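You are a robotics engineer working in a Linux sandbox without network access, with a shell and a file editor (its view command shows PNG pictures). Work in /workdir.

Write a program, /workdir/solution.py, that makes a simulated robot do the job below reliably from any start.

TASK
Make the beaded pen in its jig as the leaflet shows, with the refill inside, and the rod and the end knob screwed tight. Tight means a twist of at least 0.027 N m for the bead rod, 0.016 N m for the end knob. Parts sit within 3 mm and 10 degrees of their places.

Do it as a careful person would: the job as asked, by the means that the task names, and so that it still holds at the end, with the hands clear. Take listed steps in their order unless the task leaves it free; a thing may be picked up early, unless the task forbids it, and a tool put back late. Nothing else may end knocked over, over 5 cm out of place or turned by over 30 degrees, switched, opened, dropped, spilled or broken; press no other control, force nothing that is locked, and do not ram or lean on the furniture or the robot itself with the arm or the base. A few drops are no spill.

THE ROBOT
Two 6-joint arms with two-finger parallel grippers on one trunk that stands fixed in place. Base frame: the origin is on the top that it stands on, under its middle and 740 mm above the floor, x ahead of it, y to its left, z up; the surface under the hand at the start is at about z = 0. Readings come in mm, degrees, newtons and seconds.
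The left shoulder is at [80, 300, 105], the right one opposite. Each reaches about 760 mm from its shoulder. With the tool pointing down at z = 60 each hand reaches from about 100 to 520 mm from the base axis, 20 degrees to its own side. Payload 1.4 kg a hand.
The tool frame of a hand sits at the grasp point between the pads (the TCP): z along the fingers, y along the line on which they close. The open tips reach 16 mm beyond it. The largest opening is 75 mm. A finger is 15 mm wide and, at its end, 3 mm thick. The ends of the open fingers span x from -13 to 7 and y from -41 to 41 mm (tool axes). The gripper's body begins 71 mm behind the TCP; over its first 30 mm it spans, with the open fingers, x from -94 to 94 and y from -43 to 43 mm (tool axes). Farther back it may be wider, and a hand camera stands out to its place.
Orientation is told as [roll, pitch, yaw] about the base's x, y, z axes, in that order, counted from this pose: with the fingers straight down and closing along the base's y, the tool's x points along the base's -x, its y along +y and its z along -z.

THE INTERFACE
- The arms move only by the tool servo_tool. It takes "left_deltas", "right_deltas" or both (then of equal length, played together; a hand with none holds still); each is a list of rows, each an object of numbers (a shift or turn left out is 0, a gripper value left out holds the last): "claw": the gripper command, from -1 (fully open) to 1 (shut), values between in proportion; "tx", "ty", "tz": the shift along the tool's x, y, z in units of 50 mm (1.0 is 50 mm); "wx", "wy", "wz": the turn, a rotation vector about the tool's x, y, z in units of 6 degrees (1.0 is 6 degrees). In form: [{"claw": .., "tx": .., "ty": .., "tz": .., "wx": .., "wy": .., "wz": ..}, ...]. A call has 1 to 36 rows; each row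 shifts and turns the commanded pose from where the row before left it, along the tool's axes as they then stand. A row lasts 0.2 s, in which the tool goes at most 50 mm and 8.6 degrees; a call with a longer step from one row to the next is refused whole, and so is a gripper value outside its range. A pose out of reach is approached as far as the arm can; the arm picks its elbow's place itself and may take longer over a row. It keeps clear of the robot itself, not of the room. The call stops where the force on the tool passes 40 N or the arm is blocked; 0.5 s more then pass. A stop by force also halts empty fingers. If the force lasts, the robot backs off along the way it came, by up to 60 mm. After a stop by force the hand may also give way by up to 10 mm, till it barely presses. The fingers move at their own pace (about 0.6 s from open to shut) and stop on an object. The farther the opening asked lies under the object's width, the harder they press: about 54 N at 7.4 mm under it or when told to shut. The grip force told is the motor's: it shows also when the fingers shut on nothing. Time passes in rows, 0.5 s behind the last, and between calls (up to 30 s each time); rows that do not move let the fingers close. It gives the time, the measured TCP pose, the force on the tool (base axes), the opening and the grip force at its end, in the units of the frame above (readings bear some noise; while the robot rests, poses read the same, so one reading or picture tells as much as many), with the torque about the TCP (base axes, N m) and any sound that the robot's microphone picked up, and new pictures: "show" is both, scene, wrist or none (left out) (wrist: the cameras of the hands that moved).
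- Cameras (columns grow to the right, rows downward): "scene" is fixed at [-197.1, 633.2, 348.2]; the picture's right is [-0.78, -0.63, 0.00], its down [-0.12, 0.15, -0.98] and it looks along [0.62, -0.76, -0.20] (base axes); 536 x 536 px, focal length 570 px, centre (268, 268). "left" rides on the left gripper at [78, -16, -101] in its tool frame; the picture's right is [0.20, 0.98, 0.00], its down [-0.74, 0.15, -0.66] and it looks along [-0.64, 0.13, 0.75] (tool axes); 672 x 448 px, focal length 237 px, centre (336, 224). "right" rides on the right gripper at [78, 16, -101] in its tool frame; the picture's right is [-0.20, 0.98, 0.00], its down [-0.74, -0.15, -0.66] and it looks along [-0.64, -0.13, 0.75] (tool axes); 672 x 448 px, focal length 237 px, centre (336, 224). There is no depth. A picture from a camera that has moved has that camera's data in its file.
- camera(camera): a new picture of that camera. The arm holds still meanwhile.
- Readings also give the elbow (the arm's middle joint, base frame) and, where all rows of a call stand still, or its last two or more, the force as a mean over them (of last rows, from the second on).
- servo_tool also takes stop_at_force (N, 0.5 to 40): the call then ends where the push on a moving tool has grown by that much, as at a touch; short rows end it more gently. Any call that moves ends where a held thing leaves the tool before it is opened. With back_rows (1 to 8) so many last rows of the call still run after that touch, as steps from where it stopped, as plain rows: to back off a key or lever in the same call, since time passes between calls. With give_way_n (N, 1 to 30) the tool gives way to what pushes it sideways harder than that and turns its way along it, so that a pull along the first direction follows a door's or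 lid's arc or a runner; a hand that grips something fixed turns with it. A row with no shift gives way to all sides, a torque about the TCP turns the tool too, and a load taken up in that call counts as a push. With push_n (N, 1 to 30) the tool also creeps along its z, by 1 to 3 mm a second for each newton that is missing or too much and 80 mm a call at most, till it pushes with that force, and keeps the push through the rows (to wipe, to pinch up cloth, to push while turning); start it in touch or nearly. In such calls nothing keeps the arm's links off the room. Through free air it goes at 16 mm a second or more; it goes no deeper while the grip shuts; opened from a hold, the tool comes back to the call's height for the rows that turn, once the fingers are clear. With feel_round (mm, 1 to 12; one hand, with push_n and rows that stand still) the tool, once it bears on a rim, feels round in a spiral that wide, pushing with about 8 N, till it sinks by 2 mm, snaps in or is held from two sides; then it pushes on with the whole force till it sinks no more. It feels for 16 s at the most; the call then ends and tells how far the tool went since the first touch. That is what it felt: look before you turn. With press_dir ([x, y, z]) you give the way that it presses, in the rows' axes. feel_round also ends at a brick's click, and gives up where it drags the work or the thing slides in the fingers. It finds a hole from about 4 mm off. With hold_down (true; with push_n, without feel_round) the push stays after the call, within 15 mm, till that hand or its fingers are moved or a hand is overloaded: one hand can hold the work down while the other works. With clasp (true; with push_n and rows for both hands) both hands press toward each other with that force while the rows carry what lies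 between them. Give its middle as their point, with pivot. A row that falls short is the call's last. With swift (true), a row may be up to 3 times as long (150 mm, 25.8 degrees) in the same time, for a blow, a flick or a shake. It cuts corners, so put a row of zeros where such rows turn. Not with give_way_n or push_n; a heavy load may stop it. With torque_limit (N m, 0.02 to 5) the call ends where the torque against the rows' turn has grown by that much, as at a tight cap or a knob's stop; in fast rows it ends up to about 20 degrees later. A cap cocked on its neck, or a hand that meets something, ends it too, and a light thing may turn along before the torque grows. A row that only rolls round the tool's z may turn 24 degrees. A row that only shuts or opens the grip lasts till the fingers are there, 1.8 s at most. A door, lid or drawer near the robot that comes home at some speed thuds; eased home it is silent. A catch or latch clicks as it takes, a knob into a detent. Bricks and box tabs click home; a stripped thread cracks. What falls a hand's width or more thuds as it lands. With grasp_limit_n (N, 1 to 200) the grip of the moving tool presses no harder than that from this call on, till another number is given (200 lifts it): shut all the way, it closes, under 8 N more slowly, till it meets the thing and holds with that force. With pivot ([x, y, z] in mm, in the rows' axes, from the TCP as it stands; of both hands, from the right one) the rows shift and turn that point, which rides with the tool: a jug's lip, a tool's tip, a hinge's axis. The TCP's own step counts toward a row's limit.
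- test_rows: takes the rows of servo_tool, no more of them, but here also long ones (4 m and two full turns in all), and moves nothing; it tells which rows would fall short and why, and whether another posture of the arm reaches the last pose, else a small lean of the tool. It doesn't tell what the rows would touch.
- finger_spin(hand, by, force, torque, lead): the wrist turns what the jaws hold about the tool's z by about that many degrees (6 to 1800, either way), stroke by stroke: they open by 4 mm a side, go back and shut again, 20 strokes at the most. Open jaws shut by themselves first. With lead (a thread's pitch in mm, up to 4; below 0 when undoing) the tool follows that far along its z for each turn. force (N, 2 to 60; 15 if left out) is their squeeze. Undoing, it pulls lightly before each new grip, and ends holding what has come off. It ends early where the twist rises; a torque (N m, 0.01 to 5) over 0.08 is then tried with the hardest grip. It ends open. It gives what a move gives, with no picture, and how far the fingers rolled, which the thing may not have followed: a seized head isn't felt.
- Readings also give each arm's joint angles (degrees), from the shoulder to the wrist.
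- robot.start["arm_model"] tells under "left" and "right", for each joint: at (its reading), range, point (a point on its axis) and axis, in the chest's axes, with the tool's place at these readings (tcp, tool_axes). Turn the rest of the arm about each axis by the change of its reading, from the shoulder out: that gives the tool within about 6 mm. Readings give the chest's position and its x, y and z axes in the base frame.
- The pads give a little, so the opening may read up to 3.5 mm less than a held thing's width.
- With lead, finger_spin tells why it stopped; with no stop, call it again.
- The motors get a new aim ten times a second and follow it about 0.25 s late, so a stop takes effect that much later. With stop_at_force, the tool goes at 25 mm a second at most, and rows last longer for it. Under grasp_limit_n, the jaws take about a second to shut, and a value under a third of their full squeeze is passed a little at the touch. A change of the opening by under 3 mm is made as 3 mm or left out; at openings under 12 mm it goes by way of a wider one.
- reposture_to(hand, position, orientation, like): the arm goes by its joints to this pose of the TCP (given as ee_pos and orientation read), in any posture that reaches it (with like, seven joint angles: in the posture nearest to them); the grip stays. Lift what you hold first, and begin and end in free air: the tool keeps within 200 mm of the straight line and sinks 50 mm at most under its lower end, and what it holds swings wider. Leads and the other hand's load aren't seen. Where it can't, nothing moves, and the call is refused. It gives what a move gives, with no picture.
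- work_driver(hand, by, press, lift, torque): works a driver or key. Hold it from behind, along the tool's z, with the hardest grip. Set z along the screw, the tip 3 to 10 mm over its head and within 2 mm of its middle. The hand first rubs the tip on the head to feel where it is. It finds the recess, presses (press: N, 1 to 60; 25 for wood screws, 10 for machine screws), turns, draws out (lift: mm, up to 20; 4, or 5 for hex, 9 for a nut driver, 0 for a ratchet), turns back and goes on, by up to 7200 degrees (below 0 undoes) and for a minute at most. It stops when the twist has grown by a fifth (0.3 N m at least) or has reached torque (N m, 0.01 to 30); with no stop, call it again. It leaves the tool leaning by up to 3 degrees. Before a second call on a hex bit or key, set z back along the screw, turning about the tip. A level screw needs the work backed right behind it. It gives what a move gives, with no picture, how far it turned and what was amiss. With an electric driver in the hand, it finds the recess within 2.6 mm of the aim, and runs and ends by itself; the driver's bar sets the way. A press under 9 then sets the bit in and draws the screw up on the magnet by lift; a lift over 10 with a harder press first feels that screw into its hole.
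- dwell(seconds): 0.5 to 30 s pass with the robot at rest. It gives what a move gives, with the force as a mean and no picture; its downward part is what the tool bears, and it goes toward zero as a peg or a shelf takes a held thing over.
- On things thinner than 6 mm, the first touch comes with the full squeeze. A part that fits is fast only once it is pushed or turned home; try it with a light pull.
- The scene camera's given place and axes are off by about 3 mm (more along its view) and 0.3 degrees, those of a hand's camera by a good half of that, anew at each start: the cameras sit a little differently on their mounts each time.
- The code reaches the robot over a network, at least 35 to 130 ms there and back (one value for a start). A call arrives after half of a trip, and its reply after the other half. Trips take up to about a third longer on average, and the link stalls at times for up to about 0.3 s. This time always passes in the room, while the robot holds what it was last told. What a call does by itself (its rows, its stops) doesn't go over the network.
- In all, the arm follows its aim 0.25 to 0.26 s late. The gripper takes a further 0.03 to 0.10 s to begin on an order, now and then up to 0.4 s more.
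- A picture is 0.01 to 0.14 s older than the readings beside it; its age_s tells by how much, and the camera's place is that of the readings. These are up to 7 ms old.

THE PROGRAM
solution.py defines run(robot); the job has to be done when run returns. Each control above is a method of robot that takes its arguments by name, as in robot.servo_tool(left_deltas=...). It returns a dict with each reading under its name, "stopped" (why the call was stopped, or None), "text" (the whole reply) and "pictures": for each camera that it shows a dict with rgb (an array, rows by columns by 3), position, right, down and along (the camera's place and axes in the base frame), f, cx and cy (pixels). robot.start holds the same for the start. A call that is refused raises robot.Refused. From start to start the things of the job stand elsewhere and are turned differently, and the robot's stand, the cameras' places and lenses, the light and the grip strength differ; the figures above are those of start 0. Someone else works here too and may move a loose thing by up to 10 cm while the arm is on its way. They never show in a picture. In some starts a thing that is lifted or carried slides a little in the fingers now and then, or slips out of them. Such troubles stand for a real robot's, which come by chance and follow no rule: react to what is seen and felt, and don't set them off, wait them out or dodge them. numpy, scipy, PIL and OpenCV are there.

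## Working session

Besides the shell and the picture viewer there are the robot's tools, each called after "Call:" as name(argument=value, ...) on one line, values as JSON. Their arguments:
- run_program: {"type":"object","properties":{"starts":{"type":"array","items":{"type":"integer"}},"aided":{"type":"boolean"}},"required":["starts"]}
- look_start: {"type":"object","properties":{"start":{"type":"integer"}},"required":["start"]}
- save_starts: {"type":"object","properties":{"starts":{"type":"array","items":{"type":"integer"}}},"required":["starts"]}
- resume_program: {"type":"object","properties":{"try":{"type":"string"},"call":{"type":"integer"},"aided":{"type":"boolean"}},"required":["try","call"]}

Start 0 reads:
t: 0.0
left_ee_pos: [396.9, 296.9, 120.9]
left_orientation: [-0.1, 1.5, 0.0]
left_ft_force: [0.5, 0.1, 0.0]
left_wrist_torque: [-0.03, -0.01, -0.01]
left_opening: 75.0
left_grip_force: 0.0
left_joint angles: [0.4, 25.9, 0.0, 73.9, 81.7, 89.9, 0.4]
left_elbow: [194.9, 299.0, 343.1]
right_ee_pos: [399.1, -296.9, 126.5]
right_orientation: [0.3, 1.2, 0.0]
right_ft_force: [-0.3, -0.4, 0.3]
right_wrist_torque: [-0.01, -0.03, -0.03]
right_opening: 75.0
right_grip_force: 0.0
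right_joint angles: [0.3, 26.3, 0.0, 71.9, 82.9, 89.7, 0.3]
right_elbow: [197.0, -298.9, 341.9]
chest position: [-0.0, -0.1, 105.1]
chest axes: [[1.0, 0.0, 0.0], [0.0, 1.0, 0.0], [0.0, 0.0, 1.0]]
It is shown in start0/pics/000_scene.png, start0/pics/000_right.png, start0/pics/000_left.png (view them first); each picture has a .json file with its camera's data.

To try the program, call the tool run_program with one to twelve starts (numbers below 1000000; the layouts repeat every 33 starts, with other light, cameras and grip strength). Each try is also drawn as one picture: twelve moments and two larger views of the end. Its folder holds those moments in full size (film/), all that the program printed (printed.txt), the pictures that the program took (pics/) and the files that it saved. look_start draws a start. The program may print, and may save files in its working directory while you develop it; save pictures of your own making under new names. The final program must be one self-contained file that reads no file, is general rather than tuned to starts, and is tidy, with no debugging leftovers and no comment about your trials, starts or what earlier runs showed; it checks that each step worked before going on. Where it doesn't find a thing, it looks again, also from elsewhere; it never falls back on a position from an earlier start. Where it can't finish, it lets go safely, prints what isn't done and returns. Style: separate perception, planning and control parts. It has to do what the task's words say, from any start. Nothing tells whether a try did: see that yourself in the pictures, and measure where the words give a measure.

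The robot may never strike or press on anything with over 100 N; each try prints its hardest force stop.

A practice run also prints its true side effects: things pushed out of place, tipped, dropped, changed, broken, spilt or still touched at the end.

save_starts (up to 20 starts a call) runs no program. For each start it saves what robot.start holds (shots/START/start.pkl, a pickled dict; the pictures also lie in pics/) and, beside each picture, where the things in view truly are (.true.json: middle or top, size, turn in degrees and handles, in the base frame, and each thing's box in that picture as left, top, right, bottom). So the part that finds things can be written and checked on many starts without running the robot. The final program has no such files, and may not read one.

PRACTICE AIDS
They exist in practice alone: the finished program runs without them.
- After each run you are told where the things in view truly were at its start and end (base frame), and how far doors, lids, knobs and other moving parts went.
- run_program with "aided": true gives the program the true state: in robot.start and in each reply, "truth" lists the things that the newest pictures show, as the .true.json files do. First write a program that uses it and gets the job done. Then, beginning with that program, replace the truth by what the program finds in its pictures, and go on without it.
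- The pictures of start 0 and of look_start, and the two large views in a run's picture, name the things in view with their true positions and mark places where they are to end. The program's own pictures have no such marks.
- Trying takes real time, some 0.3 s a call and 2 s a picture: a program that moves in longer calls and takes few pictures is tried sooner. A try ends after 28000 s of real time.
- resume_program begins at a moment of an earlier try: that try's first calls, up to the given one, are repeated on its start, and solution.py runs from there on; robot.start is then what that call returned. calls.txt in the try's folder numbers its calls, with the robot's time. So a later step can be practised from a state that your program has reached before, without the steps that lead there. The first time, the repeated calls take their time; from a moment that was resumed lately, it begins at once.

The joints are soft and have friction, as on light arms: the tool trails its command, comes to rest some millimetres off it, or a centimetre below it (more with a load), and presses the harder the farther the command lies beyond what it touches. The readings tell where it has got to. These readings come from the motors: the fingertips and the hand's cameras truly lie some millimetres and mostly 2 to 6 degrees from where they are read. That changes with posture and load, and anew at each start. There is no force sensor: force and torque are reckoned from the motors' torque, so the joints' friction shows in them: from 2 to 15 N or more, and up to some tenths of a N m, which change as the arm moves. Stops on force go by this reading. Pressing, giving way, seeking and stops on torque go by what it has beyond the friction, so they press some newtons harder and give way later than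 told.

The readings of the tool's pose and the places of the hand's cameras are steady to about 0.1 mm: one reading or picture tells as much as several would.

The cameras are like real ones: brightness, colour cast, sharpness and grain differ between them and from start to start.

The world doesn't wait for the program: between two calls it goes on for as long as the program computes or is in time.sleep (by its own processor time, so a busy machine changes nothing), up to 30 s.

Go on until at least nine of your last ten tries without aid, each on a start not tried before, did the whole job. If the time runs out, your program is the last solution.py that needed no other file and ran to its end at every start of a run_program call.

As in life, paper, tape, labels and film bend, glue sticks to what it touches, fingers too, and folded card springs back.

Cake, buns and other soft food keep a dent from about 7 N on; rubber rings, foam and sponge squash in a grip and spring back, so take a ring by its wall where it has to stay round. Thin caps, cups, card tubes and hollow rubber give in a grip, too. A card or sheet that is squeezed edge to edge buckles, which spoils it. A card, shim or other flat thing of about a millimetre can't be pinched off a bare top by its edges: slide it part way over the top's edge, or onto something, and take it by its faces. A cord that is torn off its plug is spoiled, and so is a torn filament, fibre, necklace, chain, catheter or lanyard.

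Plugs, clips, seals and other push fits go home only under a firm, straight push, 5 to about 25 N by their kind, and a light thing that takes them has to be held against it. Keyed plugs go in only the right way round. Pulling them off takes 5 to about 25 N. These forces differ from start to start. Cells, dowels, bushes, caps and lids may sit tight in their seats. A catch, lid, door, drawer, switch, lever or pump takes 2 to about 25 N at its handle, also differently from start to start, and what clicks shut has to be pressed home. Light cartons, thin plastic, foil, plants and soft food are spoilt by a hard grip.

```bash
cd /workdir; ls -laR . | head -50; cat start0/pics/*.json; nproc; python3 -c "import cv2, scipy, numpy; print(cv2.__version__, scipy.__version__, numpy.__version__)"
```

```text
.:
total 16
drwxr-xr-x  4 agent agent 4096 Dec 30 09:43 .
drwxr-xr-x 22 root  root  4096 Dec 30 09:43 ..
drwxr-xr-x  2 agent agent 4096 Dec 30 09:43 pics
drwxr-xr-x  3 agent agent 4096 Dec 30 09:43 start0

./pics:
total 8
drwxr-xr-x 2 agent agent 4096 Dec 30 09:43 .
drwxr-xr-x 4 agent agent 4096 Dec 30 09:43 ..

./start0:
total 12
drwxr-xr-x 3 agent agent 4096 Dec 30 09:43 .
drwxr-xr-x 4 agent agent 4096 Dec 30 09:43 ..
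drwxr-xr-x 2 agent agent 4096 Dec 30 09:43 pics

./start0/pics:
total 1232
drwxr-xr-x 2 agent agent   4096 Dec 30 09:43 .
drwxr-xr-x 3 agent agent   4096 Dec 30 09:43 ..
-rw-r--r-- 1 agent agent    193 Jan  1  1970 000_left.json
-rw-r--r-- 1 agent agent 428440 Jan  1  1970 000_left.png
-rw-r--r-- 1 agent agent    198 Jan  1  1970 000_right.json
-rw-r--r-- 1 agent agent 424108 Jan  1  1970 000_right.png
-rw-r--r-- 1 agent agent    195 Jan  1  1970 000_scene.json
-rw-r--r-- 1 agent agent 383828 Jan  1  1970 000_scene.png
{"position": [321.0, 280.5, 224.1], "right": [-0.2009, 0.9796, 0.0012], "down": [0.755, 0.1541, 0.6373], "along": [0.6241, 0.129, -0.7706], "f": 236.6, "cx": 336.0, "cy": 224.0, "age_s": 0.046}{"position": [324.9, -281.9, 229.3], "right": [0.2048, 0.9788, -0.0009], "down": [0.7515, -0.1566, 0.6408], "along": [0.6272, -0.1318, -0.7676], "f": 236.6, "cx": 336.0, "cy": 224.0, "age_s": 0.044}{"position": [-197.1, 633.2, 348.2], "right": [-0.7782, -0.628, 0.0], "down": [-0.1243, 0.1541, -0.9802], "along": [0.6156, -0.7628, -0.198], "f": 570.2, "cx": 268.0, "cy": 268.0, "age_s": 0.036}2
4.12.0 1.16.1 2.3.5
```

View /workdir/start0/pics/000_scene.png

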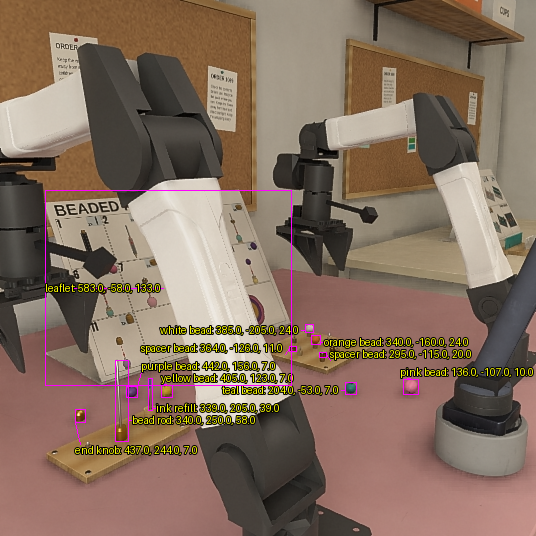

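View /workdir/start0/pics/000_right.png

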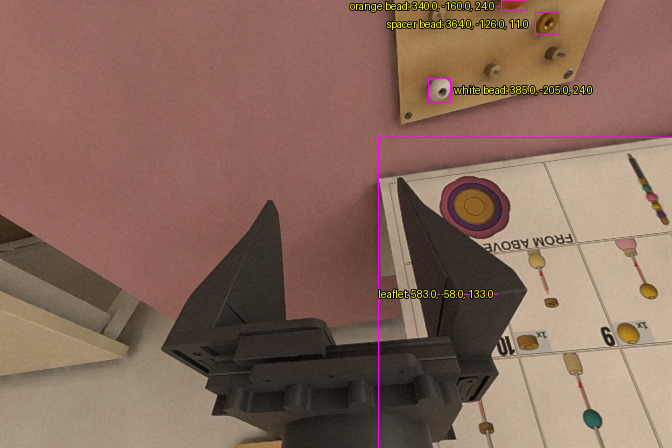

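View /workdir/start0/pics/000_left.png

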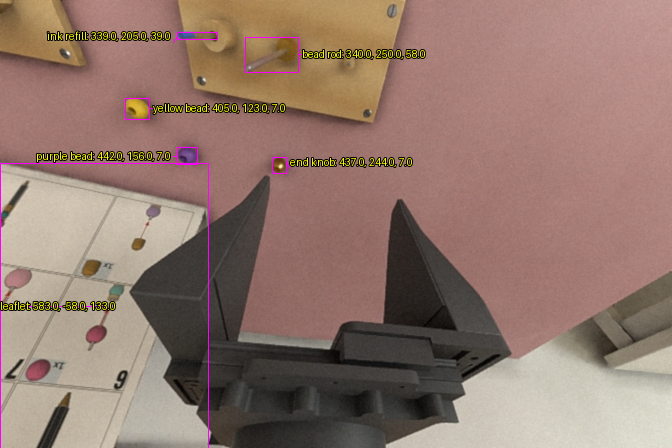

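Call:
save_starts(starts=[0,1,2,3,4,5,6,7,8,9,10,11,12,13,14,15,16,17,18,19])

```text
shots/0: start.pkl, pics/000_scene.true.json, pics/000_right.true.json, pics/000_left.true.json
shots/1: start.pkl, pics/000_scene.true.json, pics/000_right.true.json, pics/000_left.true.json
shots/2: start.pkl, pics/000_scene.true.json, pics/000_right.true.json, pics/000_left.true.json
shots/3: start.pkl, pics/000_scene.true.json, pics/000_right.true.json, pics/000_left.true.json
shots/4: start.pkl, pics/000_scene.true.json, pics/000_right.true.json, pics/000_left.true.json
shots/5: start.pkl, pics/000_scene.true.json, pics/000_right.true.json, pics/000_left.true.json
shots/6: start.pkl, pics/000_scene.true.json, pics/000_right.true.json, pics/000_left.true.json
shots/7: start.pkl, pics/000_scene.true.json, pics/000_right.true.json, pics/000_left.true.json
shots/8: start.pkl, pics/000_scene.true.json, pics/000_right.true.json, pics/000_left.true.json
shots/9: start.pkl, pics/000_scene.true.json, pics/000_right.true.json, pics/000_left.true.json
shots/10: start.pkl, pics/000_scene.true.json, pics/000_right.true.json, pics/000_left.true.json
shots/11: start.pkl, pics/000_scene.true.json, pics/000_right.true.json, pics/000_left.true.json
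shots/12: start.pkl, pics/000_scene.true.json, pics/000_right.true.json, pics/000_left.true.json
shots/13: start.pkl, pics/000_scene.true.json, pics/000_right.true.json, pics/000_left.true.json
shots/14: start.pkl, pics/000_scene.true.json, pics/000_right.true.json, pics/000_left.true.json
shots/15: start.pkl, pics/000_scene.true.json, pics/000_right.true.json, pics/000_left.true.json
shots/16: start.pkl, pics/000_scene.true.json, pics/000_right.true.json, pics/000_left.true.json
shots/17: start.pkl, pics/000_scene.true.json, pics/000_right.true.json, pics/000_left.true.json
shots/18: start.pkl, pics/000_scene.true.json, pics/000_right.true.json, pics/000_left.true.json
shots/19: start.pkl, pics/000_scene.true.json, pics/000_right.true.json, pics/000_left.true.json
```

Call:
look_start(start=1)

```text
t: 0.0
left_ee_pos: [397.2, 296.8, 129.4]
left_orientation: [-0.3, 1.4, 0.1]
left_ft_force: [0.8, 0.4, -0.5]
left_wrist_torque: [0.01, -0.01, 0.01]
left_opening: 75.0
left_grip_force: 0.1
left_joint angles: [0.4, 26.1, 0.0, 71.7, 83.6, 89.7, 0.4]
left_elbow: [196.0, 299.0, 342.2]
right_ee_pos: [399.1, -296.8, 127.4]
right_orientation: [0.2, 1.1, 0.0]
right_ft_force: [0.1, -0.1, 0.4]
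right_wrist_torque: [0.01, 0.0, 0.0]
right_opening: 75.0
right_grip_force: 0.0
right_joint angles: [0.4, 26.2, 0.0, 71.9, 83.0, 89.8, 0.4]
right_elbow: [197.0, -299.1, 342.0]
chest position: [0.1, 0.1, 104.9]
chest axes: [[1.0, 0.0, 0.0], [0.0, 1.0, 0.0], [0.0, 0.0, 1.0]]
pictures: runs/002_start1/pics/000_scene.png, runs/002_start1/pics/000_right.png, runs/002_start1/pics/000_left.png
```

```bash
cd /workdir; ls -R shots/0 runs; for c in scene left right; do cat shots/0/pics/000_$c.true.json; echo; done; python3 -c "
import pickle
d=pickle.load(open('shots/0/start.pkl','rb'))
for k,v in d.items():
    if k=='pictures':
        for c,p in v.items(): print(c,{a:(b if a!='rgb' else b.shape) for a,b in p.items()})
    else: print(k,repr(v))
"
```

```text
runs:
002_start1

runs/002_start1:
pics

runs/002_start1/pics:
000_left.json
000_left.png
000_right.json
000_right.png
000_scene.json
000_scene.png

shots/0:
pics
start.pkl

shots/0/pics:
000_left.json
000_left.png
000_left.true.json
000_right.json
000_right.png
000_right.true.json
000_scene.json
000_scene.png
000_scene.true.json
{"time_s": 0.0, "things": [{"name": "ink refill", "centre": [339.0, 205.0, 39.0], "size": [3.0, 3.0, 62.0], "yaw": -90.0, "tilt": 2, "foot_top_z": [8.0, 70.0], "box": [148, 378, 152, 410]}, {"name": "teal bead", "centre": [204.0, -53.0, 7.0], "size": [16.0, 16.0, 14.0], "yaw": -156.0, "tilt": 0, "foot_top_z": [0.0, 14.0], "box": [345, 382, 356, 394]}, {"name": "spacer bead", "centre": [295.0, -115.0, 20.0], "size": [12.0, 12.0, 5.0], "yaw": -90.0, "tilt": 0, "foot_top_z": [17.0, 22.0], "box": [319, 352, 326, 357]}, {"name": "pink bead", "centre": [136.0, -107.0, 10.0], "size": [21.0, 21.0, 20.0], "yaw": -52.0, "tilt": 57, "foot_top_z": [-7.0, 27.0], "box": [403, 379, 418, 394]}, {"name": "spacer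 bead", "centre": [364.0, -126.0, 11.0], "size": [12.0, 12.0, 5.0], "yaw": -93.0, "tilt": 0, "foot_top_z": [8.0, 13.0], "box": [289, 346, 296, 351]}, {"name": "yellow bead", "centre": [405.0, 123.0, 7.0], "size": [16.0, 16.0, 14.0], "yaw": -144.0, "tilt": 0, "foot_top_z": [0.0, 14.0], "box": [161, 385, 172, 397]}, {"name": "purple bead", "centre": [442.0, 156.0, 7.0], "size": [16.0, 16.0, 14.0], "yaw": -169.0, "tilt": 0, "foot_top_z": [0.0, 14.0], "box": [126, 386, 137, 397]}, {"name": "bead rod", "centre": [340.0, 250.0, 58.0], "size": [14.0, 14.0, 100.0], "yaw": -90.0, "tilt": 0, "foot_top_z": [8.0, 108.0], "box": [115, 360, 128, 441]}, {"name": "end knob", "centre": [437.0, 244.0, 7.0], "size": [12.0, 12.0, 13.0], "yaw": -122.0, "tilt": 0, "foot_top_z": [0.0, 13.0], "box": [75, 409, 85, 422]}, {"name": "white bead", "centre": [385.0, -205.0, 24.0], "size": [16.0, 16.0, 14.0], "yaw": -90.0, "tilt": 0, "foot_top_z": [17.0, 31.0], "box": [305, 324, 313, 332]}, {"name": "orange bead", "centre": [340.0, -160.0, 24.0], "size": [16.0, 16.0, 14.0], "yaw": -90.0, "tilt": 0, "foot_top_z": [17.0, 31.0], "box": [311, 335, 320, 344]}, {"name": "leaflet", "centre": [583.0, -58.0, 133.0], "size": [420.0, 193.0, 265.0], "yaw": -96.0, "tilt": 0, "foot_top_z": [0.0, 265.0], "box": [45, 190, 291, 385]}]}
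{"time_s": 0.0, "things": [{"name": "ink refill", "centre": [339.0, 205.0, 39.0], "size": [3.0, 3.0, 62.0], "yaw": -90.0, "tilt": 2, "foot_top_z": [8.0, 70.0], "box": [177, 32, 217, 39]}, {"name": "teal bead", "centre": [204.0, -53.0, 7.0], "size": [16.0, 16.0, 14.0], "yaw": -156.0, "tilt": 0, "foot_top_z": [0.0, 14.0]}, {"name": "spacer bead", "centre": [295.0, -115.0, 20.0], "size": [12.0, 12.0, 5.0], "yaw": -90.0, "tilt": 0, "foot_top_z": [17.0, 22.0]}, {"name": "pink bead", "centre": [136.0, -107.0, 10.0], "size": [21.0, 21.0, 20.0], "yaw": -52.0, "tilt": 57, "foot_top_z": [-7.0, 27.0]}, {"name": "spacer bead", "centre": [364.0, -126.0, 11.0], "size": [12.0, 12.0, 5.0], "yaw": -93.0, "tilt": 0, "foot_top_z": [8.0, 13.0]}, {"name": "yellow bead", "centre": [405.0, 123.0, 7.0], "size": [16.0, 16.0, 14.0], "yaw": -144.0, "tilt": 0, "foot_top_z": [0.0, 14.0], "box": [125, 98, 149, 119]}, {"name": "purple bead", "centre": [442.0, 156.0, 7.0], "size": [16.0, 16.0, 14.0], "yaw": -169.0, "tilt": 0, "foot_top_z": [0.0, 14.0], "box": [177, 147, 197, 164]}, {"name": "bead rod", "centre": [340.0, 250.0, 58.0], "size": [14.0, 14.0, 100.0], "yaw": -90.0, "tilt": 0, "foot_top_z": [8.0, 108.0], "box": [245, 37, 298, 72]}, {"name": "end knob", "centre": [437.0, 244.0, 7.0], "size": [12.0, 12.0, 13.0], "yaw": -122.0, "tilt": 0, "foot_top_z": [0.0, 13.0], "box": [272, 157, 286, 173]}, {"name": "white bead", "centre": [385.0, -205.0, 24.0], "size": [16.0, 16.0, 14.0], "yaw": -90.0, "tilt": 0, "foot_top_z": [17.0, 31.0]}, {"name": "orange bead", "centre": [340.0, -160.0, 24.0], "size": [16.0, 16.0, 14.0], "yaw": -90.0, "tilt": 0, "foot_top_z": [17.0, 31.0]}, {"name": "leaflet", "centre": [583.0, -58.0, 133.0], "size": [420.0, 193.0, 265.0], "yaw": -96.0, "tilt": 0, "foot_top_z": [0.0, 265.0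], "box": [0, 163, 208, 448]}]}
{"time_s": 0.0, "things": [{"name": "ink refill", "centre": [339.0, 205.0, 39.0], "size": [3.0, 3.0, 62.0], "yaw": -90.0, "tilt": 2, "foot_top_z": [8.0, 70.0]}, {"name": "teal bead", "centre": [204.0, -53.0, 7.0], "size": [16.0, 16.0, 14.0], "yaw": -156.0, "tilt": 0, "foot_top_z": [0.0, 14.0]}, {"name": "spacer bead", "centre": [295.0, -115.0, 20.0], "size": [12.0, 12.0, 5.0], "yaw": -90.0, "tilt": 0, "foot_top_z": [17.0, 22.0]}, {"name": "pink bead", "centre": [136.0, -107.0, 10.0], "size": [21.0, 21.0, 20.0], "yaw": -52.0, "tilt": 57, "foot_top_z": [-7.0, 27.0]}, {"name": "spacer bead", "centre": [364.0, -126.0, 11.0], "size": [12.0, 12.0, 5.0], "yaw": -93.0, "tilt": 0, "foot_top_z": [8.0, 13.0], "box": [535, 12, 559, 34]}, {"name": "yellow bead", "centre": [405.0, 123.0, 7.0], "size": [16.0, 16.0, 14.0], "yaw": -144.0, "tilt": 0, "foot_top_z": [0.0, 14.0]}, {"name": "purple bead", "centre": [442.0, 156.0, 7.0], "size": [16.0, 16.0, 14.0], "yaw": -169.0, "tilt": 0, "foot_top_z": [0.0, 14.0]}, {"name": "bead rod", "centre": [340.0, 250.0, 58.0], "size": [14.0, 14.0, 100.0], "yaw": -90.0, "tilt": 0, "foot_top_z": [8.0, 108.0]}, {"name": "end knob", "centre": [437.0, 244.0, 7.0], "size": [12.0, 12.0, 13.0], "yaw": -122.0, "tilt": 0, "foot_top_z": [0.0, 13.0]}, {"name": "white bead", "centre": [385.0, -205.0, 24.0], "size": [16.0, 16.0, 14.0], "yaw": -90.0, "tilt": 0, "foot_top_z": [17.0, 31.0], "box": [428, 78, 450, 102]}, {"name": "orange bead", "centre": [340.0, -160.0, 24.0], "size": [16.0, 16.0, 14.0], "yaw": -90.0, "tilt": 0, "foot_top_z": [17.0, 31.0], "box": [501, 0, 527, 10]}, {"name": "leaflet", "centre": [583.0, -58.0, 133.0], "size": [420.0, 193.0, 265.0], "yaw": -96.0, "tilt": 0, "foot_top_z": [0.0, 265.0], "box": [378, 137, 672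, 448]}]}
stopped None
text 't: 0.0\nleft_ee_pos: [396.9, 296.9, 120.9]\nleft_orientation: [-0.1, 1.5, 0.0]\nleft_ft_force: [0.5, 0.1, 0.0]\nleft_wrist_torque: [-0.03, -0.01, -0.01]\nleft_opening: 75.0\nleft_grip_force: 0.0\nleft_joint angles: [0.4, 25.9, 0.0, 73.9, 81.7, 89.9, 0.4]\nleft_elbow: [194.9, 299.0, 343.1]\nright_ee_pos: [399.1, -296.9, 126.5]\nright_orientation: [0.3, 1.2, 0.0]\nright_ft_force: [-0.3, -0.4, 0.3]\nright_wrist_torque: [-0.01, -0.03, -0.03]\nright_opening: 75.0\nright_grip_force: 0.0\nright_joint angles: [0.3, 26.3, 0.0, 71.9, 82.9, 89.7, 0.3]\nright_elbow: [197.0, -298.9, 341.9]\nchest position: [-0.0, -0.1, 105.1]\nchest axes: [[1.0, 0.0, 0.0], [0.0, 1.0, 0.0], [0.0, 0.0, 1.0]]'
t 0.0
left_ee_pos [396.9, 296.9, 120.9]
left_orientation [-0.1, 1.5, 0.0]
left_ft_force [0.5, 0.1, 0.0]
left_wrist_torque [-0.03, -0.01, -0.01]
left_opening 75.0
left_grip_force 0.0
left_joint angles [0.4, 25.9, 0.0, 73.9, 81.7, 89.9, 0.4]
left_elbow [194.9, 299.0, 343.1]
right_ee_pos [399.1, -296.9, 126.5]
right_orientation [0.3, 1.2, 0.0]
right_ft_force [-0.3, -0.4, 0.3]
right_wrist_torque [-0.01, -0.03, -0.03]
right_opening 75.0
right_grip_force 0.0
right_joint angles [0.3, 26.3, 0.0, 71.9, 82.9, 89.7, 0.3]
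right_elbow [197.0, -298.9, 341.9]
chest position [-0.0, -0.1, 105.1]
chest axes [[1.0, 0.0, 0.0], [0.0, 1.0, 0.0], [0.0, 0.0, 1.0]]
scene {'position': array([-197.1,  633.2,  348.2]), 'right': array([-0.7782, -0.628 ,  0.    ]), 'down': array([-0.1243,  0.1541, -0.9802]), 'along': array([ 0.6156, -0.7628, -0.198 ]), 'f': 570.2, 'cx': 268.0, 'cy': 268.0, 'age_s': 0.036, 'rgb': (536, 536, 3)}
right {'position': array([ 324.9, -281.9,  229.3]), 'right': array([ 2.048e-01,  9.788e-01, -9.000e-04]), 'down': array([ 0.7515, -0.1566,  0.6408]), 'along': array([ 0.6272, -0.1318, -0.7676]), 'f': 236.6, 'cx': 336.0, 'cy': 224.0, 'age_s': 0.044, 'rgb': (448, 672, 3)}
left {'position': array([321. , 280.5, 224.1]), 'right': array([-0.2009,  0.9796,  0.0012]), 'down': array([0.755 , 0.1541, 0.6373]), 'along': array([ 0.6241,  0.129 , -0.7706]), 'f': 236.6, 'cx': 336.0, 'cy': 224.0, 'age_s': 0.046, 'rgb': (448, 672, 3)}
arm_model {'left': {'at': [0.4, 25.9, 0.0, 73.87, 81.69, 89.86, 0.39], 'range': [[-148.0, 173.0], [-88.0, 118.0], [0.0, 0.0], [2.0, 175.0], [-88.0, 88.0], [2.0, 178.0], [-118.0, 118.0]], 'point': [[60.0, 300.0, -40.9], [80.0, 299.8, 0.0], [80.0, 299.8, 0.0], [195.3, 299.0, 237.5], [446.9, 297.3, 255.1], [484.5, 297.0, 180.1], [444.2, 297.2, 145.8]], 'axis': [[0.0, 0.0, -1.0], [0.007, 1.0, 0.0], [0.0, 0.0, 0.0], [0.007, 1.0, 0.0], [0.007, 1.0, 0.0], [0.9997, -0.007, -0.0255], [0.0255, 0.0023, 0.9997]], 'slides': [False, False, False, False, False, False, False], 'tcp': [396.8, 296.9, 16.0], 'tool_axes': [[-0.9997, 0.0002, 0.0255], [0.0001, 1.0, -0.0023], [-0.0255, -0.0023, -0.9997]]}, 'right': {'at': [0.33, 26.34, 0.0, 71.91, 82.94, 89.72, 0.32], 'range': [[-148.0, 173.0], [-88.0, 118.0], [0.0, 0.0], [2.0, 175.0], [-88.0, 88.0], [2.0, 178.0], [-118.0, 118.0]], 'point':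 [[60.0, -300.0, -40.9], [80.0, -299.9, 0.0], [80.0, -299.9, 0.0], [197.1, -299.2, 236.6], [448.2, -297.7, 260.9], [486.2, -297.6, 186.1], [445.9, -297.6, 151.6]], 'axis': [[0.0, 0.0, 1.0], [-0.0057, 1.0, 0.0], [0.0, 0.0, 0.0], [-0.0057, 1.0, 0.0], [-0.0057, 1.0, 0.0], [-0.9998, -0.0057, 0.0206], [-0.0206, 0.0048, -0.9998]], 'slides': [False, False, False, False, False, False, False], 'tcp': [399.2, -297.0, 21.6], 'tool_axes': [[-0.9998, -0.0002, 0.0206], [-0.0001, 1.0, 0.0048], [-0.0206, 0.0048, -0.9998]]}}
```

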